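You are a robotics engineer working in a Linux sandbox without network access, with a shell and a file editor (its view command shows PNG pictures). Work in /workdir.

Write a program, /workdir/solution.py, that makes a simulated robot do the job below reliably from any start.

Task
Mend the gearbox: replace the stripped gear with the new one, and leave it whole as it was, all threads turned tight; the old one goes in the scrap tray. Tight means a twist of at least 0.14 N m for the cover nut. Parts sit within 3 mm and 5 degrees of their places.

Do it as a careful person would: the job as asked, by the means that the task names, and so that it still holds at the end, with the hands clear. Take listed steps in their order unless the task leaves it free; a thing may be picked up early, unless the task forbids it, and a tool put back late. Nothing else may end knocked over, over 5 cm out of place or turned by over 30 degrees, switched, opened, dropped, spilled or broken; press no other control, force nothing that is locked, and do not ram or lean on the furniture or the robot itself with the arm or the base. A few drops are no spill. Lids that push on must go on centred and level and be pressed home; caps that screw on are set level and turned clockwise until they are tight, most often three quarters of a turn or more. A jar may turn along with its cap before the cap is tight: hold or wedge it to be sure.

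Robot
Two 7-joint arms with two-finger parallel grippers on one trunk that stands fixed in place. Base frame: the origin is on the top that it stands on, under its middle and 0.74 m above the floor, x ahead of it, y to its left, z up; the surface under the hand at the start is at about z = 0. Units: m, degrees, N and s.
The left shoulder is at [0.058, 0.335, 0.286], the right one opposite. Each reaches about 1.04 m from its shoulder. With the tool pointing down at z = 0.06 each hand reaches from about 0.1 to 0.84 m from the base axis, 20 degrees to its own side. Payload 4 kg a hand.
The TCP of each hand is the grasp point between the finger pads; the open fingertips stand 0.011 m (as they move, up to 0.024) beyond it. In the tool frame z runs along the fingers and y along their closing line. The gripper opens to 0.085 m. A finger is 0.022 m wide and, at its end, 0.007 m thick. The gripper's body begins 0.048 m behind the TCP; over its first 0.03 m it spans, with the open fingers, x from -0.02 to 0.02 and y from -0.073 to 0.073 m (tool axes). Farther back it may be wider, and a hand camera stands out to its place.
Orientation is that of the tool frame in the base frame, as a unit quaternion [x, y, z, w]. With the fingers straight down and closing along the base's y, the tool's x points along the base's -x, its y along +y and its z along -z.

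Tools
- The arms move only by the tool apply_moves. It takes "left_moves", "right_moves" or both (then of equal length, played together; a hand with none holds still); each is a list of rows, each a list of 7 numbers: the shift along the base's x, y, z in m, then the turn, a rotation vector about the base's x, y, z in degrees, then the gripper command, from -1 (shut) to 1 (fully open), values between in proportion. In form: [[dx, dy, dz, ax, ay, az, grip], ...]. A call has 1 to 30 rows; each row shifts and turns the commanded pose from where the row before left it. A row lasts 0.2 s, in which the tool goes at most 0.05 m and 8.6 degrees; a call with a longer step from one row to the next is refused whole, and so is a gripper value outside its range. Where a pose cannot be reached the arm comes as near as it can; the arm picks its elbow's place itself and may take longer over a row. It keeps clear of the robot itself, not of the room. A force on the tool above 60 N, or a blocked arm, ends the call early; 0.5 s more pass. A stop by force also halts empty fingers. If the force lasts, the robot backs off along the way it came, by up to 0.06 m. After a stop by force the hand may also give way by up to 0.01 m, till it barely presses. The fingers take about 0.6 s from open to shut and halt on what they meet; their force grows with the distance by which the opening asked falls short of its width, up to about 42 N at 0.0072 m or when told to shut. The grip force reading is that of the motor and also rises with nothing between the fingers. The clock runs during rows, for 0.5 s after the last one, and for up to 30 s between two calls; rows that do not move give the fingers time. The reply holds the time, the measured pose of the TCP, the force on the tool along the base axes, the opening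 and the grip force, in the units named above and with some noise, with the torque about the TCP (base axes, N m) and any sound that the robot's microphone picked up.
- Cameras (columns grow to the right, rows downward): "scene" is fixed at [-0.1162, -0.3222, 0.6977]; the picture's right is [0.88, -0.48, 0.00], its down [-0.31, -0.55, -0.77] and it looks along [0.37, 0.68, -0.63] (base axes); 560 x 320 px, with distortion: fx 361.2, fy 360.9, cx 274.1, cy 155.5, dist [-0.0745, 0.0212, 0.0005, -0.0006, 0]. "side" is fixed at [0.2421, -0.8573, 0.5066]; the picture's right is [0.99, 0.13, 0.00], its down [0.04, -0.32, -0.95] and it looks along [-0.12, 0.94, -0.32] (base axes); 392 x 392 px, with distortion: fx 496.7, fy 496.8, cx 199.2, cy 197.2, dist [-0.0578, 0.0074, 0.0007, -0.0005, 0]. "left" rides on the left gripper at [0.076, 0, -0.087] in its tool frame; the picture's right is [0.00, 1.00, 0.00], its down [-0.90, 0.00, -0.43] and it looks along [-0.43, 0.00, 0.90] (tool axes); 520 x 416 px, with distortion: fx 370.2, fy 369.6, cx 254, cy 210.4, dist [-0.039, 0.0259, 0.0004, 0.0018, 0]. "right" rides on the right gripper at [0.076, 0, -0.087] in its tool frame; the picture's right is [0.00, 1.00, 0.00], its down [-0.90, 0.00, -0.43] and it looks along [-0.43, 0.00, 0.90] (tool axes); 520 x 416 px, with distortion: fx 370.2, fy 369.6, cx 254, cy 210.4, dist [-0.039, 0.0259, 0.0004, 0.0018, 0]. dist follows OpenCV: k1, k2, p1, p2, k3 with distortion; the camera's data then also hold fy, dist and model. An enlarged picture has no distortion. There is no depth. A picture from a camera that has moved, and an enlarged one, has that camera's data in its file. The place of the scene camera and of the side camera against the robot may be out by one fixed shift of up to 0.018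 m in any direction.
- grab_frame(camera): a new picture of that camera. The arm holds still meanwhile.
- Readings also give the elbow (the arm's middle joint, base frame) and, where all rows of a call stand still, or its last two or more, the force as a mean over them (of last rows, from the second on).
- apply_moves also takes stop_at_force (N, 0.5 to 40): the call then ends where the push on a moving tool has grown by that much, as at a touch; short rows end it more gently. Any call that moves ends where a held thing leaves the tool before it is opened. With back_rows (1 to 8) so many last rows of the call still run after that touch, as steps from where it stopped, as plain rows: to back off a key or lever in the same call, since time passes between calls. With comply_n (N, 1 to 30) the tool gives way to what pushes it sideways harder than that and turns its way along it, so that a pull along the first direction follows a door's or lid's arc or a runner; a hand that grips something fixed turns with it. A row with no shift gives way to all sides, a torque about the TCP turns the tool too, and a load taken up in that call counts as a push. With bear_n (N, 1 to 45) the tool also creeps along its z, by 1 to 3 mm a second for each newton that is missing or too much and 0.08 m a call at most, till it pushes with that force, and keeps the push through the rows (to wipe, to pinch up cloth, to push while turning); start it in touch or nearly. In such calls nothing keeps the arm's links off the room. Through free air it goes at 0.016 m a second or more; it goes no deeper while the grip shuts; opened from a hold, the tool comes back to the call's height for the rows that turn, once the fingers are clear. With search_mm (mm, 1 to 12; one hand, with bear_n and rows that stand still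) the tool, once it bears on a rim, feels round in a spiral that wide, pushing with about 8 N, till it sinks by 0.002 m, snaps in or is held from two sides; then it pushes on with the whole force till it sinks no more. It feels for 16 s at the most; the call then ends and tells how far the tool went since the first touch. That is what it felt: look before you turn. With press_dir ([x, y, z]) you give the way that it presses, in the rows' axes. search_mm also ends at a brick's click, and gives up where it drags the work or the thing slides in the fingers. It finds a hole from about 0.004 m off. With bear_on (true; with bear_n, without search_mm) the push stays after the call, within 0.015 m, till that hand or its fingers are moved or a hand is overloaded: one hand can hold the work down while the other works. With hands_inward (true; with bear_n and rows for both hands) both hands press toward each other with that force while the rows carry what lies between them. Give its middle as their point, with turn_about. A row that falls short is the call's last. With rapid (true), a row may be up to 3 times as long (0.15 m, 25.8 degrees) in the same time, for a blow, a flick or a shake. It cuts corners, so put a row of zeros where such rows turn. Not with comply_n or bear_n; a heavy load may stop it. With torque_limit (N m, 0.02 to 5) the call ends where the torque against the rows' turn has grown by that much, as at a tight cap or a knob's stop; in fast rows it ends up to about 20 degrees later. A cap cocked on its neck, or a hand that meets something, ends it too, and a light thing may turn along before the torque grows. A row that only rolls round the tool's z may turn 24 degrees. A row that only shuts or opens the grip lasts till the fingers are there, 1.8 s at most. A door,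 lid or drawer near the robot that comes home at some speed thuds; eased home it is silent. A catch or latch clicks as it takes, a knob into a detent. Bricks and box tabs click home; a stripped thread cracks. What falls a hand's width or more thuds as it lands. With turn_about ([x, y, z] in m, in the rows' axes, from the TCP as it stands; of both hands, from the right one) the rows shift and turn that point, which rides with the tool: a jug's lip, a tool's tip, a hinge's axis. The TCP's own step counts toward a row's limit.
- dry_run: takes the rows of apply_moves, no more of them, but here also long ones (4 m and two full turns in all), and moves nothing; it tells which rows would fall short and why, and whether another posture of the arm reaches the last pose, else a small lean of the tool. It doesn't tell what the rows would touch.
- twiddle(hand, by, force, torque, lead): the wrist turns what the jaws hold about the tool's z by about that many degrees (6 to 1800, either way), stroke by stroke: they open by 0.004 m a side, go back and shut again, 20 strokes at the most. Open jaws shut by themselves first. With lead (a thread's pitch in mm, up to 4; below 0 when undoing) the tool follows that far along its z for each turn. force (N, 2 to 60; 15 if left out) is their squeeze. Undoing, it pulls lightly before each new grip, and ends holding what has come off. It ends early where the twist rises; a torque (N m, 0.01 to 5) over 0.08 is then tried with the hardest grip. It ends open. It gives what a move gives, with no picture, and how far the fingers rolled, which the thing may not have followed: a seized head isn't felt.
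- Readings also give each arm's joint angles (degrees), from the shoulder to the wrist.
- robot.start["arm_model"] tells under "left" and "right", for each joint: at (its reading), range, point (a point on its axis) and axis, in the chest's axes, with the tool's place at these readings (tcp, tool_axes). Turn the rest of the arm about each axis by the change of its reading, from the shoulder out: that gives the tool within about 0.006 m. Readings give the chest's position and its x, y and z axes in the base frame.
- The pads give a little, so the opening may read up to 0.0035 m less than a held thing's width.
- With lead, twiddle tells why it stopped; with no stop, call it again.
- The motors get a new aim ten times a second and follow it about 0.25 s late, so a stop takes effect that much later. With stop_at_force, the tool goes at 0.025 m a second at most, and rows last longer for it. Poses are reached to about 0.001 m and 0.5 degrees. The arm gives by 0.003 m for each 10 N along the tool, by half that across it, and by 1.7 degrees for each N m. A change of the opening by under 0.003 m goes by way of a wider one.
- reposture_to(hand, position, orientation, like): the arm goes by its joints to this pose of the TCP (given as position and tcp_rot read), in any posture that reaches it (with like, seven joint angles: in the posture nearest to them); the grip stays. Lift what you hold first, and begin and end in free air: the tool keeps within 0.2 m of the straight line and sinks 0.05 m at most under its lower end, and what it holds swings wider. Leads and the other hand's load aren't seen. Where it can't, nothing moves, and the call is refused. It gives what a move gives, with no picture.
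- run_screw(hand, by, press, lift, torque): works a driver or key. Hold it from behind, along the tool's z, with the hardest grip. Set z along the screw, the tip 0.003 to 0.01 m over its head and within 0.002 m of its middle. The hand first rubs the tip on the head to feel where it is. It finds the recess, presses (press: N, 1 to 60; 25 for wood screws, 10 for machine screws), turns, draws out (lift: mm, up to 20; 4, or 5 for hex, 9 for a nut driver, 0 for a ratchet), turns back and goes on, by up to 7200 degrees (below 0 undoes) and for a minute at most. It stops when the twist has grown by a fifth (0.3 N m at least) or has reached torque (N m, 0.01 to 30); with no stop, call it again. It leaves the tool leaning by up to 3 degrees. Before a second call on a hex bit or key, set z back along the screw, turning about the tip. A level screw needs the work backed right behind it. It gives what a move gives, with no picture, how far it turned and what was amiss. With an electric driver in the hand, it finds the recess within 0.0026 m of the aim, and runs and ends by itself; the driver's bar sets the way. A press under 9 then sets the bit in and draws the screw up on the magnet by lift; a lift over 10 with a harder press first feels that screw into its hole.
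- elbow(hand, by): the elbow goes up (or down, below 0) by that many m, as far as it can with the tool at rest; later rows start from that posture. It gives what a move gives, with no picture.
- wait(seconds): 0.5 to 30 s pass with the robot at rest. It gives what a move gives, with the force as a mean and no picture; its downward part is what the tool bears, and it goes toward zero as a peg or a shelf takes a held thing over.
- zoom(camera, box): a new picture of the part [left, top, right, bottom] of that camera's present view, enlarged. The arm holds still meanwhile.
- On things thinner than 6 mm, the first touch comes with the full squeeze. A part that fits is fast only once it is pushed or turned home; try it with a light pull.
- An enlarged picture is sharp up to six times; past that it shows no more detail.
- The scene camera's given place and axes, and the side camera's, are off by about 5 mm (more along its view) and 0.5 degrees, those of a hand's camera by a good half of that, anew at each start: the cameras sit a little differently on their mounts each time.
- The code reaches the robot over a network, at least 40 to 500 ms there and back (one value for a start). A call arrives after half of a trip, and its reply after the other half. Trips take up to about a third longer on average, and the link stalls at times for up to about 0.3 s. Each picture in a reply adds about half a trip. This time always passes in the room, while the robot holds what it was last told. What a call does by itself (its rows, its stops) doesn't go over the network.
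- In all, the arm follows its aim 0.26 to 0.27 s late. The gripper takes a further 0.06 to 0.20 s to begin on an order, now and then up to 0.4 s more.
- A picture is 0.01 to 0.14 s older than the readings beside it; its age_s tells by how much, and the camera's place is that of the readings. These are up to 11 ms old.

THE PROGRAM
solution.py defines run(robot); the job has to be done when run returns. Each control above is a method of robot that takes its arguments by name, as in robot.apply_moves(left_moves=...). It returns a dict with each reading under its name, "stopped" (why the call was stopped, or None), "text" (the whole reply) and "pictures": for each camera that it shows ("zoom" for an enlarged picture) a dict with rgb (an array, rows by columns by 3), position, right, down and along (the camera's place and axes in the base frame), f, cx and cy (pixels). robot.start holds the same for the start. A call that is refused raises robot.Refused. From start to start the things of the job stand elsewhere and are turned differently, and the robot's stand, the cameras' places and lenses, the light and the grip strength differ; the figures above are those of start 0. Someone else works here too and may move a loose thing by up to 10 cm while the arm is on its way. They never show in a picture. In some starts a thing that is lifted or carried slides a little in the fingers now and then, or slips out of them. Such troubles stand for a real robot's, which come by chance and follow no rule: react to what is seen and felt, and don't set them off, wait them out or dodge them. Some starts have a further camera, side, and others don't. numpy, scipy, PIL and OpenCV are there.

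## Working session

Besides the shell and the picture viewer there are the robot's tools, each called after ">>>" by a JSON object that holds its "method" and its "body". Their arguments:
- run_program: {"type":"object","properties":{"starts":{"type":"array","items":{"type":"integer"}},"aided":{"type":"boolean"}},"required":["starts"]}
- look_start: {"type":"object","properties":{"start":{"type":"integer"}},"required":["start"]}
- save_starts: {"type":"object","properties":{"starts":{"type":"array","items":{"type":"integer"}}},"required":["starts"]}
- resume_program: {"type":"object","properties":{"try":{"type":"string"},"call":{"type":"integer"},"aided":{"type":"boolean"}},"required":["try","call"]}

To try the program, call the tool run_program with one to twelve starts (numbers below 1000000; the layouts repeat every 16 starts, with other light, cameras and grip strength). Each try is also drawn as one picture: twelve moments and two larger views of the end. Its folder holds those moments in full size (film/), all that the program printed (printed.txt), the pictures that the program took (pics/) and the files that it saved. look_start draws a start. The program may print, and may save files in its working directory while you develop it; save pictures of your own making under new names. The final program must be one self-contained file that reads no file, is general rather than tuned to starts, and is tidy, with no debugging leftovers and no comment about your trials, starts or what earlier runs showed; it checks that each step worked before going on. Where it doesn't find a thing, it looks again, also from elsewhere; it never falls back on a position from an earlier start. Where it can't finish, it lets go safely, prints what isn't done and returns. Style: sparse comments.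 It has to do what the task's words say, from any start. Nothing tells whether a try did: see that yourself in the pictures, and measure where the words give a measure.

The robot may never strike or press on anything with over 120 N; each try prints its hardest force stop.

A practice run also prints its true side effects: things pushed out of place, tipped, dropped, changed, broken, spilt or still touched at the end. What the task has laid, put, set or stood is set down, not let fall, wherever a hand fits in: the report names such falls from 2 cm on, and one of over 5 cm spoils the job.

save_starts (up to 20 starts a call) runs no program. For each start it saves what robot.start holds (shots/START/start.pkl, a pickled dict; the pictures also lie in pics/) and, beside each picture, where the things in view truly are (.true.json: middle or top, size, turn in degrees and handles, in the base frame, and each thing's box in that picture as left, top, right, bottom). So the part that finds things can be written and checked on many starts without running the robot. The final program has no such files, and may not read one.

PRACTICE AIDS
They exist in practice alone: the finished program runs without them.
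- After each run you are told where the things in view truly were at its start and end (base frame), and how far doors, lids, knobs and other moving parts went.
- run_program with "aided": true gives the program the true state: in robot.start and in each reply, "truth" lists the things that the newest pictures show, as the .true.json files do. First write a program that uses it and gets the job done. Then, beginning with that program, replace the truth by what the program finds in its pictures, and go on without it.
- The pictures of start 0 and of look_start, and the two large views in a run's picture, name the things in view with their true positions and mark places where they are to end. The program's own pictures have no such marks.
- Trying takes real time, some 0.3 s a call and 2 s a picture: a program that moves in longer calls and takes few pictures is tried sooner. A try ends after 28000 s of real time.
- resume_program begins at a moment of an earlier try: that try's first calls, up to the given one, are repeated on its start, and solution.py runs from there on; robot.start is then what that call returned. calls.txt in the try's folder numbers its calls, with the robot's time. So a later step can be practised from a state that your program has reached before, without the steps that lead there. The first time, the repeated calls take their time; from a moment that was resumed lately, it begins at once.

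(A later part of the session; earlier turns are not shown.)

```bash
cd /workdir && cat src/b_view.py src/c_sight.py
```

```text
# Pictures

def ramp(value, low, high):
    return np.clip((value - low) / (high - low), 0, 1)


BENCH_TINT = np.array([-0.125, 0.0, -0.135])
COLOURS = {
    "bench": lambda r, b, light: ramp(-r - b, 0.06, 0.16) * ramp(b - r, 0.3, 0.15) * ramp(r - b, 0.45, 0.3),
    "blue": lambda r, b, light: ramp(b - r, 0.15, 0.5) * ramp(b, 0.1, 0.3),
    "brass": lambda r, b, light: ramp(-b, 0.25, 0.65) * ramp(r, -0.08, 0.02) * ramp(r, 0.65, 0.45),
    "brown": lambda r, b, light: ramp(r - b, 0.25, 0.55) * ramp(r, 0.0, 0.12) * ramp(r + b, 0.55, 0.25),
    "red": lambda r, b, light: ramp(r + b, 0.4, 0.7) * ramp(r, 0.5, 0.8),
    "white": lambda r, b, light: ramp(light, 0.1, 0.7) * ramp(np.hypot(r, b), 0.3, 0.15),
    "grey": lambda r, b, light: ramp(light, -0.3, 0.1) * ramp(r + b, -0.16, -0.04) * ramp(np.hypot(r, b), 0.3, 0.15),
    "dark": lambda r, b, light: ramp(light, 0.1, -0.3) * ramp(r + b, -0.16, -0.04) * ramp(np.hypot(r, b), 0.3, 0.15),
}


def log_colours(rgb, blur):
    return np.log(cv2.GaussianBlur(rgb.astype(np.float32), (0, 0), blur) + 6)


def bench_colour(pictures):
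    pixels = np.vstack([log_colours(picture["rgb"], 2)[::4, ::4].reshape(-1, 3) for picture in pictures])
    pixels = pixels[pixels[:, 1] > 3.6]
    green = 2 * pixels[:, 1] - pixels[:, 0] - pixels[:, 2]
    pixels = pixels[green > np.percentile(green, 70)]
    return np.median(pixels - pixels[:, 1:2], 0) + np.median(pixels[:, 1])


class View:
    """One picture of the hand's camera, with its colours referred to the bench's."""

    def __init__(self, picture, hiding, bench, mount, shift):
        rgb, self.f, self.time = picture["rgb"], picture["f"], picture["time"]
        self.centre = np.array([picture["cx"], picture["cy"]])
        if picture.get("dist") is not None:
            lens = np.array([[self.f, 0, self.centre[0]], [0, picture["fy"], self.centre[1]], [0, 0, 1]])
            plain = lens.copy()
            plain[1, 1] = self.f
            rgb = cv2.undistort(rgb, lens, np.array(picture["dist"]), None, plain)
        self.rgb, self.size, self.mount = rgb, np.array(rgb.shape[1::-1]), mount
        self.given = Frame(-shift) * Frame.of_camera(picture)
        self.log = log_colours(rgb, 1.0) - (bench - BENCH_TINT).astype(np.float32)
        self.maps = {}
        self.clear = np.zeros(rgb.shape[:2], np.uint8)
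        self.clear[3:-3, 3:-3] = 1
        for corners in hiding:
            outline = np.clip(self.project(corners), -3000, 3000).astype(np.int32)
            cv2.fillConvexPoly(self.clear, cv2.convexHull(outline), 0)

    @property
    def camera(self):
        return self.given.nudged(self.mount, self.given.R)

    def over(self, ground):
        """The same view, with all that stands on that ground blanked out."""
        camera, view = self.camera, copy(self)
        rays = np.dstack([(np.indices(self.size).T - self.centre) / self.f, np.ones(self.clear.shape)]) @ camera.R.T
        rays /= np.minimum(rays[..., 2:], -0.05)
        view.maps, view.clear = {}, self.clear.copy()
        for z in (0.005, 0.02, 0.035, 0.05):
            view.clear &= ground.under(camera.p + (z - camera.p[2]) * rays, 0) < z
        return view

    def project(self, points, camera=None):
        local = (camera or self.camera).inverse()(points)
        return local[..., :2] / np.maximum(local[..., 2:], 0.005) * self.f + self.centre

    def pick(self, image, pixels):
        index = np.clip(np.rint(pixels), 0, self.size - 1).astype(int)
        return image[index[..., 1], index[..., 0]]

    def blend(self, image, pixels):
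        return cv2.remap(image, pixels.astype(np.float32), None, cv2.INTER_LINEAR, borderMode=cv2.BORDER_REPLICATE)

    def likeness(self, colour):
        if colour not in self.maps:
            log = cv2.GaussianBlur(self.log, (0, 0), 1.5) if colour == "bench" else self.log
            light = log[..., 1]
            self.maps[colour] = COLOURS[colour](log[..., 0] - light, log[..., 2] - light, light).astype(np.float32)
        return self.maps[colour]

    def evidence(self, colour, size):
        """How much more a pixel has the colour than its surroundings have."""
        if (colour, size) not in self.maps:
            like = self.likeness(colour) * self.clear
            spread = size * self.f / self.camera.p[2]
            around = cv2.blur(like, (int(3 * spread) | 1,) * 2) / (cv2.blur(np.float32(self.clear), (int(3 * spread) | 1,) * 2) + 1e-3)
            self.maps[colour, size] = (cv2.GaussianBlur(like, (0, 0), 0.0015 * self.f / self.camera.p[2]) - 0.8 * around) * self.clear
        return self.maps[colour, size]

    def outline(self, shape, frame, spacing=0.0012):
        """Points on the visible outlines of a shape, in its own axes, with their normals in the picture."""
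        eye = frame.inverse()(self.camera.p)[2]
        order = sorted(shape, key=lambda s: max(s.corners[:, 2].min() - eye, eye - s.corners[:, 2].max())
                       - 0.002 * (s.colour == "hole") + 1e-4 * np.ptp(s.corners[:, 2]))
        flat = [self.project(frame(solid.corners)) for solid in order]
        hulls = [cv2.convexHull(pixels.astype(np.float32), returnPoints=False)[:, 0] for pixels in flat]
        scale = self.f / np.linalg.norm(self.camera.p - frame.p)
        sides = []
        for pixels, hull in zip(flat, hulls):
            side = pixels[np.roll(hull, -1)] - pixels[hull]
            length = np.linalg.norm(side, axis=1) + 1e-9
            sides.append((length, side[:, ::-1] * [1, -1] / length[:, None]))
        found = []
        for k, (solid, hull, (length, normals)) in enumerate(zip(order, hulls, sides)):
            ends = np.r_[0, np.cumsum(length)]
            along = np.arange(0, ends[-1], spacing * scale)
            side = np.searchsorted(ends, along, "right") - 1
            share = ((along - ends[side]) / length[side])[:, None]
            points = solid.corners[hull[side]] * (1 - share) + solid.corners[np.roll(hull, -1)[side]] * share
            pixels = self.project(frame(points))
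            seen = self.pick(self.clear, pixels) > 0
            for j in range(k):
                seen &= ((pixels[:, None] - flat[j][hulls[j]]) * sides[j][1]).sum(-1).max(1) > 0.0004 * scale
            found.append((solid.colour, points[seen], normals[side][seen]))
        return [piece for piece in found if len(piece[1])]

    def edges(self, shape, frame, offsets):
        """Outline points, their normals in pixels per metre, and how edge-like the picture is at offsets along these."""
        found = []
        for colour, points, normals in self.outline(shape, frame):
            world = frame(points)
            normals = normals * (self.f / self.camera.inverse()(world)[:, 2:])
            line = self.project(world)[:, None] + normals[:, None] * offsets[:, None]
            gap = normals[:, None] * max(0.0003, offsets[1] - offsets[0])
            taps = [line + side * normals[:, None, ::-1] * [1, -1] for side in (-0.001, 0, 0.001)]
            step = sum(self.blend(self.log, tap - gap) - self.blend(self.log, tap + gap) for tap in taps) / 3
            contrast = np.abs(step.mean(-1)) + 2 * np.ptp(step, axis=-1)
            window = np.ones((1, 2 * min(15, math.ceil(0.0012 / (offsets[1] - offsets[0]))) + 1), np.uint8)
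            strength = contrast / (cv2.dilate(contrast, window) + 0.15)
            if colour == "hole":
                strength *= np.where(step.mean(-1) < 0, 0.9, 0.5)
            elif colour == "steel":
                strength *= 0.8
            else:
                like = self.likeness(colour)
                fall = sum(self.blend(like, tap - 3 * gap) - self.blend(like, tap + 3 * gap) for tap in taps) / 3
                strength *= 0.6 + 0.4 * np.clip(1.5 * fall, -1, 1)
            found.append((points, normals, strength * self.pick(self.clear, line)))
        return [np.vstack(column) for column in zip(*found)]


def align(shape, frame, views, slack, reaches, mount_slack=None, axes=np.eye(3)):
    """Fits a shape's outlines to the pictures. Slack: how far each of its six coordinates may be expected to move."""
    slack = np.r_[slack, np.zeros(6) if mount_slack is None else mount_slack]
    free, total, nudge = np.flatnonzero(slack), np.zeros(12), np.eye(6) * 1e-5
    for reach in reaches:
        offsets = np.linspace(-reach, reach, 31)
        slopes, strengths = [], []
        for view in views:
            found = view.edges(shape, frame, offsets)
            if not found:
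                continue
            points, normals, strength = found
            start = view.project(frame(points))
            moved = [view.project(frame.nudged(nudge[k], axes)(points)) if k < 6 else
                     view.project(frame(points), view.camera.nudged(nudge[k - 6], view.given.R)) for k in free]
            slopes.append(((np.array(moved) - start) * normals).sum(-1).T / (normals ** 2).sum(1, keepdims=True) / 1e-5)
            strengths.append(strength)
        if not slopes:
            return frame, 0.0
        slope, strength, step = np.vstack(slopes), np.vstack(strengths) ** 2, np.zeros(len(free))
        for blur in reach * np.geomspace(0.45, 0.15, 10):
            weights = strength * np.exp(-0.5 * ((offsets - (slope @ step)[:, None]) / blur) ** 2)
            mass = weights.sum(1)
            aim = weights @ offsets / (mass + 1e-9)
            trust = mass / (mass + 0.2) / (3 * blur) ** 2
            stiffness = slope.T @ (slope * trust[:, None]) + np.diag(slack[free] ** -2)
            step = np.linalg.solve(stiffness, slope.T @ (trust * aim) - total[free] / slack[free] ** 2)
        change = np.zeros(12)
        change[free] = step
        total += change
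        frame = frame.nudged(change[:6], axes)
        views[0].mount += change[6:]
    near = np.abs(offsets - (slope @ step)[:, None]) < 0.0005
    return frame, float(np.sqrt((strength * near).max(1)).mean())


def body_points(shape):
    """Points spread through the coloured solids, by colour."""
    random, found = np.random.default_rng(0), []
    for solid in shape:
        if solid.colour in COLOURS and np.ptp(solid.corners[:, 2]) > 0:
            middle = solid.corners.mean(0)
            corners = solid.corners[random.permutation(len(solid.corners))[:20]]
            found.append((solid.colour, middle + (corners - middle) * random.uniform(0.55, 0.92, (20, 1))))
    return found


def colour_match(views, colour, size, points):
    """Mean evidence for a colour at the points, over the views that show them."""
    total, count = 0.0, 0.6
    for view in views:
        pixels = view.project(points)
        total, count = total + view.pick(view.evidence(colour, size), pixels), count + view.pick(view.clear, pixels)
    return total / count


def poses_by_colour(shape, views, spots, count, rests):
    """Likely poses of a shape that covers one of the spots, at one of the given tilts or, if there are none, at any."""
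    random, groups, free = np.random.default_rng(0), body_points(shape), not rests
    anchor = shape[0].corners.mean(0)
    corners = np.vstack([solid.corners for solid in shape]) - anchor
    coloured = np.vstack([points for colour, points in groups if colour == shape[0].colour]) - anchor
    size = round(float(np.ptp(corners, axis=0).max()) / 2, 3)
    probes = np.vstack([ring(0.3 * np.ptp(shape[0].corners[:, 1]), 0, 6), np.zeros(3)])
    planes = [turn([0, 0, 0])] + [turn([0, 0, heading]) @ turn([0, 90, 0]) for heading in (0, 45, 90, 135) if rests != (0,)]
    value = np.max([colour_match(views, shape[0].colour, size, spots[:, None] + probes @ R.T).mean(1) for R in planes], 0)
    for _ in range(count):
        spot = spots[value.argmax()]
        if value.max() < 0.08:
            return
        value[np.linalg.norm(spots - spot, axis=1) < 0.012 + size / 2] = 0
        if free:
            turns = Rotation.from_quat(random.normal(size=(2000, 4)))
        else:
            turns = Rotation.from_euler("yz", np.c_[random.choice(rests, 2000), random.uniform(0, 360, 2000)], degrees=True)
        at = spot - turns.apply(random.choice(coloured, 2000)) + random.normal(0, 0.15 * size, (2000, 3))
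        if not free:
            at[:, 2] = spot[2] + corners[:, 2].min() - (turns.as_matrix()[:, 2] @ corners.T).min(1)
        for spread in np.geomspace(1, 0.1, 8):
            R = turns.as_matrix().transpose(0, 2, 1)
            clouds = [(points - anchor) @ R + at[:, None] for _, points in groups]
            score = np.mean([colour_match(views, colour, size, cloud).mean(1) for (colour, _), cloud in zip(groups, clouds)], 0)
            score += 30 * np.minimum(0, np.min([cloud[..., 2].min(1) for cloud in clouds], 0))
            best = np.argsort(-score)[:40]
            frame = Frame(at[best[0]], R[best[0]].T) * Frame(-anchor)
            parents, fresh = np.tile(best, 12), spread * (np.arange(480) >= 40)[:, None]
            at = at[parents] + fresh * random.normal(0, 0.005, (480, 3)) * [1, 1, free]
            turns = Rotation.from_rotvec(fresh * random.normal(0, 0.3, (480, 3)) * [free, free, 1]) * turns[parents]
        yield frame, float(score[best[0]])


class Sight:
    """What the hand's camera can tell. Scores run from 0 to 1."""
    COARSE, FINE = (0.008, 0.005, 0.003), (0.007, 0.004, 0.002, 0.0012)
    PINNED = (0.0003, 0.0003, 0, 0.07, 0.07, 0)

    def __init__(self, robot, arm):
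        self.robot, self.arm = robot, arm
        self.mount, self.shift, self.bench = np.zeros(6), np.zeros(3), None
        self.lens = robot.start["pictures"]["right"]
        self.eye = arm.frame.inverse() * Frame.of_camera(self.lens)

    def snap(self, point=None, half=0.0, load=()):
        """A picture, enlarged round the point if one is given, with the hand's place and what hides the view."""
        hand = self.arm.frame
        hiding = [hand(piece) for piece in (*finger_pieces(self.arm.width), *load)]
        if point is not None:
            local, size = (hand * self.eye).inverse()(point), np.array(self.lens["rgb"].shape[1::-1])
            scale = self.lens["f"] / max(local[2], 0.05)
            extent = np.minimum(half * scale * np.array([1.25, 1.0]), size / 2)
            centre = np.clip(local[:2] * scale + [self.lens["cx"], self.lens["cy"]], extent, size - extent)
            box = [int(value) for value in np.r_[centre - extent, centre + extent]]
            picture = self.robot.zoom(camera="right", box=box)["pictures"]["zoom"]
        else:
            picture = self.robot.grab_frame(camera="right")["pictures"]["right"]
        return {**picture, "time": self.arm.time - picture["age_s"]}, hand, hiding

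    def views(self, shots):
        if self.bench is None and shots:
            self.bench = bench_colour([picture for picture, _, _ in shots])
            self.shift = np.mean([picture["position"] - hand(HAND_CAMERA) for picture, hand, _ in shots], 0)
        return [View(picture, hiding, self.bench, self.mount, self.shift) for picture, _, hiding in shots]

    def close_up(self, part, frame, margin, load=()):
        return self.views([self.snap(frame(part.middle), part.radius + margin, load)])

    @staticmethod
    def bare_bench(views):
        cells = np.dstack([Terrain.XY, np.zeros(Terrain.SHAPE)])
        bare = np.zeros(Terrain.SHAPE, bool)
        for view in views:
            seen = view.pick(view.likeness("bench") * view.clear, view.project(cells)) > 0.5
            bare |= cv2.morphologyEx(np.uint8(seen), cv2.MORPH_OPEN, disc(2)) > 0
        return bare

    @staticmethod
    def search(part, views, spots, count, rests, reaches=FINE):
        """Where the thing may be, best first, as (frame, score of its outline, score of its colours)."""
        slack = [0.01, 0.01, 0, 0, 0, 0.1] if rests else [0.01, 0.01, 0.01, 0.3, 0.3, 0.3]
        flips = {COVER: ([0, 0, 180], [180, 0, 0], [0, 180, 0]), NUT: ([180, 0, 0],)}.get(part, ())
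        anchor, found = Frame(part.shape[0].corners.mean(0)), []
        for frame, colour in poses_by_colour(part.shape, views, spots, count, rests) if views else ():
            starts = [frame] + [frame * anchor * Frame(R=turn(flip)) * anchor.inverse() for flip in flips if not rests or flip[2]]
            fits = [align(part.shape, start, views, slack, reaches) for start in starts if part is not COVER or start.tilt <= 90]
            fits = [(frame, score * (frame(part.corners)[:, 2].min() > -0.008)) for frame, score in fits]
            found.append((*max(fits, key=lambda fit: fit[1]), colour))
        return sorted(found, key=lambda item: -item[1] * item[2])

    @staticmethod
    def resting(part, views, near, floor):
        """The best fit among the ways in which the part could lie on a floor; these get the benefit of the doubt."""
        middle, fits = part.middle, {}
        first = near.heading if part is COVER else bearing(near.R[1, 2], near.R[0, 2])
        for rest in part.rests:
            for heading in range(0, 360, 45 if rest % 180 else 180 if part is COVER else 360):
                R = turn([0, 0, first + heading]) @ turn([0, rest, 0])
                start = Frame([*(near(middle) - R @ middle)[:2], floor - (part.corners @ R[2]).min(initial=0)], R)
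                frame, score = align(part.shape, start, views, [0.01, 0.01, 0.0007, 0.01, 0.01, 0.3], Sight.FINE)
                fits[rest, heading] = Frame((start(middle) - frame(middle)) * UP) * frame, score
        best = max(fits, key=lambda key: fits[key][1])
        frame, score = fits[best]
        # The nut on its head differs only by the faint edge of its collar.
        if part is NUT and best == (0, 0) and fits[180, 0][1] > score - 0.14:
            return fits[180, 0][0], score + 0.08
        return frame, score + 0.03

    def lying(self, part, view, ground, spots):
        """The place and score of a thing that rests on the open bench, from one view."""
        guesses = sorted(poses_by_colour(part.shape, [view.over(ground)], spots, 3, part.rests), key=lambda guess: -guess[1])
        frames = [frame for frame, colour in guesses if colour > 0.2]
        others = [frame for frame in frames if distance(frame(part.middle), frames[0](part.middle)) > 0.03]
        fits = [(None, 0.0)]
        for frame in frames[:1] + others[:1]:
            if fits[-1][1] < 0.4:
                fits.append(self.resting(part, [view], frame, 0.0))
        return max(fits, key=lambda fit: fit[1])

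    def look(self, part, guess, pinned=False, load=()):
        """The place of a thing close to where it is expected, or None. A pinned one can only lean."""
        broad = part in (COVER, TRAY)
        views = self.close_up(part, guess, 0.025 if broad else 0.015, load)
        if pinned:
            slack, enough = np.array(self.PINNED), 0.2
        elif min(abs(guess.tilt - rest) for rest in part.rests) > 4:
            slack, enough = np.array([0.005, 0.005, 0.001, 0.02, 0.02, 0.1]), 0.33
        else:
            slack, enough = np.array([0.005, 0.005, 0, 0, 0, 0.1 * (broad or 20 < guess.tilt < 160)]), 0.42
        fits = [align(part.shape, guess, views, slack, self.FINE)]
        if broad and guess.tilt < 1 and abs(guess.p[2]) < 0.003:
            spots = guess(part.level * UP) + block((-0.04, 0.04), (-0.04, 0.04), (0, 0), 0.004)
            fits += [(frame, score - 0.04) for frame, score, _ in self.search(part, views, spots, 1, (0,))]
        for x, y, _ in ring(1.0, 0, 6):
            if max(score for _, score in fits) < 0.5:
                start = guess.nudged(slack * [x, y, 0, x, y, 0], np.eye(3))
                fits.append(align(part.shape, start, views, slack, self.FINE))
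        frame, score = max(fits, key=lambda fit: fit[1])
        note('look', part.name, '%.2f' % score, ERR(part, frame))
        return frame if score > enough else None

    def held(self, part, grasp, lifted):
        """The part's place in the hand, or None. Only once it is lifted can it have slid down."""
        hand = self.arm.frame
        guess, axes = hand * grasp, attitude(hand.heading)
        views = self.close_up(part, guess, 0.008)
        slack = np.array([0.0003, 0.0002, 0.005, 0, 0.02, 0] if lifted else [0.001, 0.0002, 0.0002, 0, 0.01, 0])
        slack[5] = 0.01 * (part is COVER)
        frame, score = guess, -1.0
        for slide in (0, 0.004, 0.008, 0.012, -0.004) if lifted else (0,):
            other, other_score = align(part.shape, Frame(-slide * UP) * guess, views, slack, self.FINE[1:], axes=axes)
            if other_score > score + 0.04:
                frame, score = other, other_score
        if (guess.p - frame.p)[2] < 0.0015:
            frame = Frame((guess.p - frame.p) * UP) * frame
        note('held', part.name, '%.2f' % score, ERR(part, frame), 'change', np.round(1000 * axes.T @ (frame.p - guess.p), 1))
        return hand.inverse() * frame if score > 0.33 else None

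    def watch(self, part, frame, ground, load):
        """Waits till a thing has stopped rolling; gives its place, and its velocity if it still creeps along."""
        for _ in range(10):
            views = []
            for pause in (0.5, 1.5):
                self.arm.wait(pause)
                views += self.close_up(part, frame, 0.06, load)
            spots = frame(part.middle) * [1, 1, 0] + block((-0.07, 0.07), (-0.07, 0.07), (part.level,) * 2, 0.004)
            seen, score = self.lying(part, views[1], ground, spots)
            note('watch', '%.2f' % score, seen and ERR(part, seen))
            if score < 0.33:
                break
            (before, then), (after, now) = (align(part.shape, seen, [view], [0.01, 0.01, 0, 0, 0, 0.02], self.FINE) for view in views)
            velocity = (after(part.middle) - before(part.middle)) / (views[1].time - views[0].time)
            note('velocity', 1000 * velocity, '%.2f %.2f' % (then, now))
            if then > 0.85 * now:
                return (seen, velocity) if np.linalg.norm(velocity) > 0.0005 else (frame, None)
            frame = seen
        return frame, None
```

```bash
cd /workdir && sed -n 1,500p src/d_job.py
```

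```text
# The job

ORDER = (OLD_GEAR, NEW_GEAR, SPINDLE, COVER, NUT)
HUB = np.array([0.19, 0.12])
HEADROOM = 0.055  # over the bench; below it the hand feels its way
TOURS = (((0.22, 0.02, -180, 8), (0.22, 0.22, -180, 8), (0.22, 0.36, -190, 0), (0.2, 0.12, -255, 8), (0.2, 0.16, -105, 8)),
         ((0.1, 0.1, -100, 0), (0.3, 0.42, -130, 0), (0.24, 0.44, -200, -15), (0.3, 0.2, -200, -15),
          (0.14, 0.14, -270, 0), (0.24, -0.1, -200, 0)))


def strain(lean):
    return lean / 75 if lean > 0 else -lean / 48


class Job:
    def __init__(self, robot):
        self.arm = Arm(robot)
        self.sight = Sight(robot, self.arm)
        self.bare, self.box = np.zeros(Terrain.SHAPE, bool), None
        self.places, self.load, self.hold, self.grasp = {}, None, None, None
        self.done, self.parked, self.missing = set(), {NEW_GEAR}, []
        self.failed_grips, self.failed_spots = [], []
        self.first_views, self.first_places = [], {}
        self.tracks = {}  # of things that creep over the bench: place, time and velocity
        self.upset = False  # the tray may have been struck since the old gear went in

    # Finding a way

    def terrain(self, gripped=None, width=1.0, bare=None):
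        """All that stands on the bench, but for the pieces of the gripped thing up to that width."""
        ground = Terrain(self.bare if bare is None else bare)
        ground.add(ground.within(np.zeros(2), 0.055), 0.13)
        if self.box is not None:
            housing = ground.inside(self.box, HOUSING_SIZE)
            ground.add(ground.inside(self.box, BASE_SIZE), 0.007)
            for x, y in product((-0.06, 0.06), (-0.023, 0.023)):
                ground.add(ground.within(self.box([x, y, 0]), 0.0055), 0.012)
            ground.add(ground.inside(self.box, (0.108, 0.028)), 0.03)
            ground.add(housing, 0.042)
            ground.add(housing & ~ground.inside(self.box * Frame([-0.008, 0, 0]), (0.07, 0.045)), HOUSING_RIM)
            ground.add(ground.inside(self.box * Frame([-0.035, -0.033, 0]), (0.009, 0.022)), 0.052)
            ground.add(ground.within(self.box(NUT.seat), 0.003), STUD_TOP)
        for part, frame in self.places.items():
            if part is TRAY:
                ground.add(ground.inside(frame, TRAY_SIZE), TRAY_FLOOR)
                ground.add(ground.inside(frame, TRAY_SIZE) & ~ground.inside(frame, TRAY_HOLLOW), TRAY_RIM)
            elif part is not self.load:
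                for solid in part.bodies:
                    if part is not gripped or np.ptp(solid.corners[:, 1]) > width + 0.002:
                        ground.add_solid(frame(solid.corners))
        return ground

    def admits(self, ground, pose, points, shifts=np.zeros(3)):
        """Whether the hand has room in this pose, so shifted: the fingers barely, the rest with some to spare."""
        world, fingers = Frame.of_hand(pose)(points) + shifts[..., None, :], points[:, 2] > -0.03
        return (self.arm.may_reach(pose, points) & (ground.gap(world[..., fingers, :], 0.002) > 0.0003)
                & (ground.gap(world[..., ~fingers, :], 0.006) > 0.004))

    def body(self):
        points = hand_points(self.arm.width)
        return points if self.load is None else np.vstack([points, self.grasp(self.load.points)])

    def route(self, ground, goal, then):
        """Poses that lead up, across and down towards the goal, clear of all things and within reach."""
        here, body = self.arm.pose, self.body()
        there = Frame.of_hand(goal)(body)
        if ground.gap(there, 0.004) < 0.003 or not self.arm.may_reach(goal, body):
            return None
        above = goal + RISE * max(0.0, HEADROOM - there[:, 2].min())
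        hub_before, hub_after = np.r_[HUB, 0, here[3:]], np.r_[HUB, 0, goal[3:]]
        ways = ([], [np.r_[goal[:3], here[3:]]], [np.r_[here[:3], goal[3:]]], [hub_after], [hub_before],
                [hub_before, np.r_[HUB, 0, here[3], 0, 0], np.r_[HUB, 0, goal[3], 0, 0], hub_after])
        routes = []
        for rank, way in enumerate(ways):
            legs = np.array([here, *way, goal]) * (1 - RISE)
            samples = np.vstack([np.linspace(a, b, 2 + int(np.abs((b - a) / [0.008, 0.008, 1, 6, 6, 6]).max()))
                                 for a, b in zip(legs, legs[1:])])
            hands = [Frame.of_hand(sample) for sample in samples]
            swept = np.vstack([hand(body) for hand in hands])
            level = max(min(here[2], above[2]), 0.007 - ground.gap(swept, 0.006), HEADROOM - swept[:, 2].min())
            legs[:, 2] = np.maximum(level, [here[2], *[level] * len(way), above[2]])
            bends = [self.arm.bend(Frame(level * UP) * hand) for hand in hands]
            if swept[:, 0].max() < max(AHEAD, swept[:len(body), 0].max() + 0.002) and min(bends) > min(LEAST_BEND, bends[0] - 0.01):
                routes.append((level + 0.003 * rank, [*legs, above]))
        for _, poses in sorted(routes, key=lambda route: route[0]):
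            if self.arm.reaches([*poses, goal, *then]):
                return poses
        return None

    def sidestep(self, ground):
        """Close to the left arm the hand may have no room to rise; it then feels its way out sideways."""
        arm, here, body = self.arm, self.arm.pose, self.arm.frame(self.body())
        rise, apart = max(0.02, 0.17 - here[2]) * RISE, distance(here[:2], arm.left_base)
        if apart > 0.2 or arm.reaches([here, here + rise]):
            return False
        for shift in np.vstack([ring(radius, up, 12) for radius in (0.03, 0.06, 0.1) for up in (0.005, 0.025)]):
            there = here + np.r_[shift, 0, 0, 0]
            if (distance(there[:2], arm.left_base) > apart + 0.015
                    and ground.gap(body + np.linspace(0, shift, 12)[1:, None], 0.004).min() > 0.002
                    and arm.reaches([there, there + rise])):
                note('== sidestep', shift)
                return arm.shift(shift, 0.005, stop_at_force=5)
        return False

    def go(self, goal, then=(), ground=None):
        """Goes to the pose if it and those that follow can be reached."""
        arm, goal, ground = self.arm, np.array(goal, float), ground or self.terrain()
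        poses = self.route(ground, goal, then)
        if poses is None and self.sidestep(ground):
            poses = self.route(ground, goal, then)
        if poses is None:
            return False
        arrived = arm.travel(poses, 0.03 if self.load is None else 0.02)
        if arrived and poses[-1][2] > goal[2] + 0.001:
            arrived = arm.follow([goal], 0.005, stop_at_force=4)
        self.check_load()
        if arm.stopped:
            raise Trouble("the hand was stopped on its way")
        return arrived and distance(arm.frame.p, goal[:3]) < 0.015

    def retreat(self):
        return any(self.go(np.r_[HUB, height, self.arm.pose[3], 0, 0]) for height in (0.14, 0.19))

    def unwind(self):
        """Turns the wrist back if it has flipped over."""
        arm = self.arm
        twist, bend = arm.reply["right_joint angles"][4:6]
        if (bend < 0 or abs(twist) > 110) and self.go(np.r_[HUB, 0.34, arm.pose[3], 0, 0]):
            note('== unwind')
            any(arm.reposture("right", Frame([*HUB, height], attitude(yaw)), [80, 30, 0, 80, 0, 70, yaw + 100])
                for yaw in (-180, -90, 0) for height in (0.3, 0.38))

    def make_room(self, point):
        arm = self.arm
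        if distance(point[:2], arm.left_base) < 0.22 and len(arm.left_turns(point)):
            if distance(arm.frame.p[:2], arm.left_base) < 0.18:
                self.retreat()
            arm.left_away(point)

    # Finding things

    def load_pieces(self):
        return [] if self.load is None else [self.grasp(solid.corners) for solid in self.load.shape]

    def overview(self, stations):
        height = 0.29 if self.load is None else 0.34
        for x, y, yaw, lean in stations:
            if self.go((x, y, height, yaw, lean, 0)):
                TR.tag = 'tour'
                yield self.sight.snap(load=self.load_pieces())

    def circle(self, point, gap, half=None):
        """Views of the point from up to three sides."""
        shots, taken, ground = [], [], self.terrain()
        yaws = sorted(range(-270, 1, 45), key=lambda yaw: abs(yaw - self.arm.pose[3]))
        for spread, lean in ((80, 0), (80, -25), (40, 0), (40, 25), (40, -25)):
            for yaw in yaws:
                pose = np.r_[point - attitude(yaw, lean) @ [0.03, 0, gap], yaw, lean, 0]
                if len(shots) < 3 and all(abs(yaw - other) > spread for other in taken) and self.go(pose, ground=ground):
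                    taken.append(yaw)
                    shots.append(self.sight.snap(point if half else None, half, self.load_pieces()))
                    yield shots[-1]

    def open_bench(self, part):
        """All that is known not to be the part. Small unknown patches may be the part itself."""
        return self.terrain(part, bare=cv2.morphologyEx(np.uint8(self.bare), cv2.MORPH_CLOSE, disc(15)) > 0)

    def spots(self, part, upright):
        """Where the first solid of a thing could be."""
        grid = block((-0.08, 0.46), (-0.25, 0.62), (part.level,) * 2 if upright else (0.005, 0.085), 0.005)
        ground = Terrain(self.bare)
        plausible = ground.gap(grid[:, None] * [1, 1, 0], 0.0) > -0.15
        return grid[plausible & (self.terrain().gap(grid[:, None], 0.02) < 0.06)]

    def inspect(self, part, guess):
        """Measures from close by a thing in any position; gives its frame, its score and its track, if any."""
        gap, ground = 0.1 if self.load is None else 0.15, self.open_bench(part)
        floors = {0.0, float(self.terrain().under(guess(part.middle), 0))}
        self.places[part], found = guess, (guess, 0.0, None)
        self.make_room(guess.p)
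        TR.tag = 'inspect ' + part.name
        if next(self.circle(guess(part.middle), gap), None) is not None:
            guess, velocity = self.sight.watch(part, guess, ground, self.load_pieces())
            if velocity is None:
                found = *self.measure(part, guess, gap, floors), None
            else:
                found = self.trail(part, guess, gap, velocity)
        del self.places[part]
        note('inspect', part.name, '%.2f' % found[1], ERR(part, found[0]), 'printed' * self.is_printed(part, *found[:2]))
        return (guess, 0.0, None) if self.is_printed(part, *found[:2]) else found

    def is_printed(self, part, frame, score):
        """What was there while the part was still elsewhere is only a likeness, as on the leaflet."""
        homes = self.first_places.get(part, frame), self.box
        return (all(distance(home.p[:2], frame.p[:2]) > part.radius + 0.04 for home in homes)
                and align(part.shape, frame, self.first_views, [0.002] * 3 + [0.02] * 3, (0.003, 0.002))[1] > 0.4 * score)

    def measure(self, part, guess, gap, floors):
        point = guess(part.middle)
        views = self.sight.views(list(self.circle(point, gap, part.radius + 0.03)))
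        heights = (part.level,) * 2 if part is TRAY else (max(0.004, point[2] - 0.035), point[2] + 0.035)
        spots = block(*zip(point[:2] - 0.05, point[:2] + 0.05), heights, 0.004)
        fits = [fit[:2] for fit in self.sight.search(part, views, spots, 3, (0,) * (part is TRAY))[:1]]
        if fits and part is not TRAY:
            fits += [self.sight.resting(part, views, fits[0][0], floor) for floor in floors]
        if part is not TRAY and (not fits or distance(fits[0][0](part.middle), point) > 0.004):
            fits.append(self.sight.resting(part, views, guess, 0.0))
        if part is COVER:
            fits.append(align(part.shape, guess, views, [0.01] * 3 + [0.3] * 3, Sight.FINE))
        if fits and part is NEW_GEAR and distance(point[:2], self.box(part.seat)[:2]) < 0.03:
            # White on pale grey: it scores low in the housing.
            frame, score = align(part.shape, self.box * Frame(part.seat), views, Sight.PINNED, Sight.FINE)
            fits.append((frame, score + 0.12))
        return max(fits, key=lambda fit: fit[1], default=(guess, 0.0))

    def trail(self, part, guess, gap, velocity):
        """Measures a creeping thing; the views are shifted along with it."""
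        since = self.arm.time
        views = self.sight.views(list(islice(self.circle(guess(part.middle) + 6 * velocity, gap, part.radius + 0.04), 2)))
        for view in views:
            view.given = Frame(velocity * (since - view.time)) * view.given
        frame, score = self.sight.resting(part, views, guess, 0.0)
        return frame, score + 0.05, (frame, since, velocity)

    def guesses(self, part, shots):
        """Where the part may be: first as each picture comes in, and then from all of them together."""
        views = []
        for shot in shots:
            views += self.sight.views([shot])
            self.bare |= self.sight.bare_bench(views[-1:])
            frame, score = self.sight.lying(part, views[-1], self.open_bench(part), self.spots(part, True))
            note('lying', '%.2f' % score, frame and ERR(part, frame))
            if score > 0.33:
                yield frame
        found = self.sight.search(part, views, self.spots(part, part is TRAY), 6, (0,) * (part is TRAY), Sight.COARSE)
        note('guesses', [('%.2f %.2f' % item[1:], ERR(part, item[0])) for item in found[:4]])
        yield from [frame for frame, outline, colour in found[:3] if outline * colour > 0.04]

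    def find(self, part):
        note('== find', part.name)
        if self.load is None:
            self.arm.grip(0.085)
        last = self.places.pop(part, None)
        best, tried = (last, 0.0, None), []
        TR.tag = 'around ' + part.name
        rounds = ((self.circle(last.p * [1, 1, 0], 0.21) if last else (), 0.5), (self.overview(TOURS[0]), 0.48),
                  (self.overview(TOURS[1]), 0.44), (self.overview(TOURS[0]), 0.38))
        for shots, enough in rounds:
            if enough < 0.4:
                tried.clear()
            for guess in self.guesses(part, shots):
                if all(distance(guess(part.middle), other(part.middle)) > 0.025 or abs(guess.tilt - other.tilt) * part.radius > 1.1
                       for other in tried):
                    tried.append(guess)
                    best = max(best, self.inspect(part, guess), key=lambda fit: fit[1])
                if best[1] >= enough:
                    break
            if best[1] >= enough:
                if best[2]:
                    self.tracks[part] = best[2]
                return self.register(part, best[0])
        raise Stuck(f"the {part.name} is nowhere to be seen")

    def register(self, part, frame):
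        for floor in (0.0, TRAY_FLOOR, *[COVER.seat[2]] * (part is COVER)):
            if frame.tilt < 4 and abs(frame.p[2] - floor) < 0.002:
                frame = Frame.upright([*(frame(part.middle) - part.middle)[:2], floor], frame.heading)
        footprint = Terrain(np.ones(Terrain.SHAPE, bool))
        for solid in part.bodies:
            footprint.add_solid(frame(solid.corners))
        self.bare |= cv2.dilate(np.uint8(footprint.height > 0), disc(2)) > 0
        self.places[part] = frame
        if part in self.missing:
            self.missing.remove(part)
        self.review(part)

    def review(self, part):
        if part in ORDER and part is not NUT:
            (self.done.add if self.is_home(part) else self.done.discard)(part)

    def miss(self, part):
        self.tracks.pop(part, None)
        if part not in self.missing:
            self.missing.append(part)

    def is_seated(self, part):
        off = (self.box * Frame(part.seat)).inverse() * self.places[part]
        if part is COVER:
            return off.tilt < 3 and distance(off(SPINDLE.seat), SPINDLE.seat) < 0.0022 and distance(off(NUT.seat), NUT.seat) < 0.0022
        if part is NUT:
            return off.tilt < 12 and np.linalg.norm(off.p[:2]) < 0.003 and -0.003 < off.p[2] < 0.011
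        return off.tilt < 8 and np.linalg.norm(off.p) < 0.0025

    def is_home(self, part):
        if part is not OLD_GEAR:
            return self.is_seated(part)
        middle = self.places[TRAY].inverse()(self.places[part](part.middle))
        return bool((np.abs(middle) < [TRAY_HOLLOW[0] / 2, TRAY_HOLLOW[1] / 2, 0.033]).all())

    def look(self, part):
        """Updates the place of a thing under the hand; false if it is not there."""
        TR.tag = 'look ' + part.name
        pinned = part in (OLD_GEAR, NEW_GEAR, SPINDLE) and self.is_seated(part)
        guess = Frame(self.box(part.seat), self.places[part].R) if pinned else self.places[part]
        seen = self.sight.look(part, guess, pinned, self.load_pieces())
        if seen is None:
            self.miss(part)
        else:
            self.places[part] = seen
        return seen is not None

    def foresee(self, part, time):
        """The part's place at that time."""
        if part in self.tracks:
            frame, since, velocity = self.tracks[part]
            self.places[part] = Frame(velocity * (time - since)) * frame
        return self.places[part]

    def look_before(self, part, time):
        """Looks at the part; one that creeps, twice and just before that time."""
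        if part not in self.tracks:
            return self.look(part)
        for lead in (7, 4.5):
            self.arm.wait(float(np.clip(time - lead - self.arm.time, 0.5, 20)))
            self.foresee(part, self.arm.time + 0.3)
            if not self.look(part):
                return False
            seen, (before, since, _) = self.places[part], self.tracks[part]
            self.tracks[part] = seen, self.arm.time, (seen(part.middle) - before(part.middle)) * [1, 1, 0] / (self.arm.time - since)
            note('track', 1000 * self.tracks[part][2], 'early by', time - self.arm.time)
        return True

    def calibrate(self):
        """Measures the gearbox from all sides, and with it how the camera sits on its mount."""
        self.make_room(self.box(NUT.seat))
        TR.tag = 'box'
        stations = ((-90, 0, 0.14), (-135, 0, 0.12), (-180, 20, 0.19), (-225, -15, 0.13), (-270, 0, 0.14))
        views = self.sight.views([self.sight.snap(self.box([0.005, 0, 0.06]), 0.06) for yaw, lean, z in stations
                                  if self.go((*self.box.p[:2], z, yaw, lean, 0))])
        if len(views) < 3:
            return False
        self.box, score = align(GEARBOX.shape, self.box, views, [0.01, 0.01, 0, 0, 0, 0.1],
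                                (0.008, 0.005, 0.003, 0.002, 0.0012), [0.003, 0.003, 0.004, 0.006, 0.006, 0.006])
        note('calibrated', len(views), score, self.box.p, self.box.heading, self.sight.mount)
        if score < 0.45:
            self.sight.mount[:] = 0
        return score >= 0.45

    def survey(self):
        self.arm.left_away(HUB + [0, 0.12])
        views = []
        for stations in (*TOURS, TOURS[0]):
            views += self.sight.views(list(self.overview(stations)))
            self.bare = self.sight.bare_bench(views)
            for frame, _, _ in self.sight.search(GEARBOX, views, self.spots(GEARBOX, True), 6, (0,), Sight.COARSE)[:1]:
                self.box = frame
                self.bare |= Terrain.inside(frame, BASE_SIZE)
                self.places = {part: frame * Frame(part.seat) for part in (OLD_GEAR, SPINDLE, COVER, NUT)}
                if self.calibrate():
                    return self.chart(views)
            self.box, self.places = None, {}
        raise Stuck("the gearbox is nowhere to be seen")

    def chart(self, views):
        self.bare = self.sight.bare_bench(views) | Terrain.inside(self.box, np.add(BASE_SIZE, 0.016))
        self.places = {part: self.box * Frame(part.seat) for part in self.places}
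        for part in (TRAY, NEW_GEAR):
            for view in views:
                view.maps.clear()
            found = self.sight.search(part, views, self.spots(part, True), 6, (0,), (0.008, 0.005, 0.003, 0.002))
            note('chart', part.name, [('%.2f %.2f' % item[1:], ERR(part, item[0])) for item in found[:2]])
            if found and found[0][1] > 0.3 and found[0][2] > 0.35:
                self.register(part, found[0][0])
            else:
                self.miss(part)
        self.first_views, self.first_places = views, dict(self.places)

    # Picking up

    def grips(self, part):
        """Attitudes of the hand that close square across the part, with how awkward they are."""
        frame, now = self.places[part], self.arm.pose[3]
        axis, standing = frame.R[:, 2], not 8 < frame.tilt < 172
        first = self.box.heading if standing else bearing(axis[1], axis[0])
        square = np.cross(axis, turn([0, 0, first])[:, 0] if abs(axis[2]) > 0.7 else -UP)
        square = frame.R[:, 1] if part is COVER else square / np.linalg.norm(square)
        for angle in np.arange(0, 360, 180 if part is COVER else 15 if abs(axis[2]) > 0.5 else 7.5):
            closing = turn(axis * angle) @ square
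            yaw, roll = (bearing(-closing[0], closing[1]) + 290) % 360 - 290, -math.degrees(math.asin(closing[2]))
            if abs(roll) > 31:
                continue
            along = attitude(yaw, 0, roll).T @ -axis
            straight = bearing(along[0], along[2])
            for lean in (straight + np.arange(-25, 26, 12.5) if frame.tilt < 8 else np.arange(-35, 66, 10)):
                slant = wrap(lean - straight)
                ends = [1.5 * strain(slant) if frame.tilt < 60 else strain(slant)]
                ends += [strain(wrap(slant + side * rest)) + 0.1 for rest in part.rests[1:] for side in (-1, 1)
                         if rest < frame.tilt - 40]
                cost = max(strain(lean), min(ends)) + abs(roll) / 60 + (abs(yaw - now) + abs(yaw + 240) / 2) / 2000
                cost += 0.4 * (part is COVER and abs(wrap(yaw - frame.heading)) > 90)
                cost += sum(p is part and abs(yaw - y) < 25 and abs(lean - l) < 15 for p, y, l in self.failed_grips)
                yield cost, (yaw, lean, roll)

    @staticmethod
    def grip_pose(frame, hold, angles, offset=0.0):
        pad = [offset, 0, tip_reach(hold.width) - hold.depth]
        return np.r_[frame(hold.contact * UP) - attitude(*angles) @ pad, angles]

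    @staticmethod
    def grip_shifts(frame, hold, angles):
        """Shifts of the hand that leave enough of the part between the pads, with how much worse they hold."""
        R, aside = attitude(*angles), 0.007 + 0.65 * hold.leeway
        shifts = np.array([[x, 0, -z] for x in np.linspace(-aside, aside, 5) for z in (0, 0.002, 0.0035, 0.0055, 0.009)])
        line = np.linspace([-hold.leeway, 0, hold.span[0]], [hold.leeway, 0, hold.span[1]], 40)
        local = (line - hold.contact * UP) @ frame.R.T @ R - shifts[:, None]
        between = (np.abs(local[..., 0]) < 0.0085) & (local[..., 2] < hold.depth - 0.0032)
        length = between.mean(1) * distance(line[0], line[-1])
        cost = 0.1 * shifts.any(1) + 0.15 * np.abs(shifts[:, 0]) / aside + 0.5 * np.maximum(0, 1 - length / 0.01)
        return shifts[length > 0.003] @ R.T, cost[length > 0.003]

    def approaches(self, part, ground):
        """Holds that leave the hand room, the best first, each with a pose over the part and the one in which to close."""
        frame, options = self.places[part], []
        for rank, usual in enumerate(part.holds):
            around, holds = self.terrain(part, usual.width), (usual, replace(usual, opening=usual.width + 0.005))
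            hands = [np.vstack([hand_points(hold.opening), hand_points(hold.width)]) for hold in holds]
            for cost, angles in self.grips(part):
                pose, (shifts, flaws) = self.grip_pose(frame, usual, angles), self.grip_shifts(frame, usual, angles)
                costs = np.array([np.where(self.admits(around, pose, hand, shifts), flaws, np.inf) for hand in hands])
                costs += [[cost + 0.4 * rank], [cost + 0.4 * rank + 0.25]]
                if np.isfinite(costs).any():
                    narrow, k = np.unravel_index(costs.argmin(), costs.shape)
                    options.append((costs.min(), holds[narrow], pose + np.r_[shifts[k], 0, 0, 0], around))
        for _, hold, pose, around in sorted(options, key=lambda option: option[0]):
            opened = hand_points(hold.opening)
            hover = pose - np.r_[0.03 * attitude(*pose[3:])[:, 2], 0, 0, 0]
            hover += RISE * np.clip(0.006 - ground.gap(Frame.of_hand(hover)(opened), 0.004), 0, 0.04)
            if self.admits(around, pose, opened, np.linspace(0, hover[:3] - pose[:3], 8)).all():
                yield hold, hover, pose

    def approach(self, part):
        ground = self.terrain()
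        for self.hold, hover, pose in islice(self.approaches(part, ground), 40):
            self.arm.grip(self.hold.opening)
            try:
                if self.go(hover, [pose], ground):
                    return hover, pose
            except Trouble:
                self.failed_grips.append((part, *pose[3:5]))
                raise
        creeping = part in self.tracks
        self.miss(part)
        if not creeping and self.drag(part):
            raise Trouble(f"the {part.name} had to be drawn into the open")
        raise NoWay(f"the {part.name} is out of reach")

    def drag(self, part):
        """Draws a thing that lies too tight for a grip into the open, with the shut fingers pressed on it."""
        arm, frame, ground, whole = self.arm, self.places[part], self.terrain(part), self.terrain()
        outline, hand = frame(part.corners), hand_points(0.0)
        if outline[:, 2].min() > 0.015:
            return False
        shifts = np.vstack([ring(radius, 0) for radius in np.arange(0.015, 0.14, 0.015)])
        ways = outline + np.linspace(0, shifts, 25)[:, :, None]
        blocked = ground.under(ways, 0) > TRAY_FLOOR + 0.001
        cost = 10 * (blocked.any(0) & ~blocked[0]).mean(-1) + 4 * np.linalg.norm(shifts, axis=1)
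        cost += sum((ground.under(ways[-1], margin) > TRAY_FLOOR + 0.001).mean(-1) for margin in (0, 0.008, 0.016, 0.024))
        poses = [self.grip_pose(frame, part.holds[0], angles) + 0.0055 * RISE
                 for _, angles in self.grips(part) if math.hypot(*angles[1:]) < 30]
        for spare in (0, 0.006, 0.012):
            opened = hand_points(part.holds[0].opening + spare)
            cost += 0.5 * ~np.any([self.admits(ground, pose, opened, shifts) for pose in poses], 0)
        point = frame(part.middle)
        point[2] = whole.under(point, 0.006)
        arm.grip(0.0)
        for shift in shifts[np.argsort(cost)[:6]]:
            for lean, yaw in product((0, 15, -15, 30), range(-270, -89, 30)):
                pose = np.r_[point - attitude(yaw, lean)[:, 2] * tip_reach(0), yaw, lean, 0]
                pose += RISE * (point[2] - Frame.of_hand(pose)(hand)[:, 2].min())
                if (self.admits(ground, pose, hand, np.linspace(0, shift, 13)).all()
                        and self.go(pose + 0.025 * RISE, [pose, pose + np.r_[shift, 0, 0, 0]], whole)):
                    arm.shift(-0.032 * UP, 0.003, stop_at_force=2)
                    arm.play([arm.row()] * 4 + [arm.row(shift / 25)] * 25, bear_n=4, comply_n=8, press_dir=[0, 0, -1])
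                    arm.shift(0.03 * UP)
                    self.places[part] = Frame(shift) * frame
                    if distance(point[:2], self.places[TRAY].p[:2]) < TRAY.radius + part.radius:
                        self.missing.insert(0, TRAY)
                    return True
        return False

    def take_hold(self, part, frame):
        """Notes the part as held; the pads have centred and squared it."""
        held = self.arm.frame.inverse() * frame
        R = turn([0, -bearing(held.R[0, 2], -held.R[2, 2]), 0]) @ DOWN
        if part is COVER and held.R[1, 1] < 0:
            R = R @ turn([0, 0, 180])
        self.load, self.grasp = part, Frame(held(self.hold.contact * UP) * [1, 0, 1] - self.hold.contact * R[:, 2], R)
        self.done.discard(part)
```

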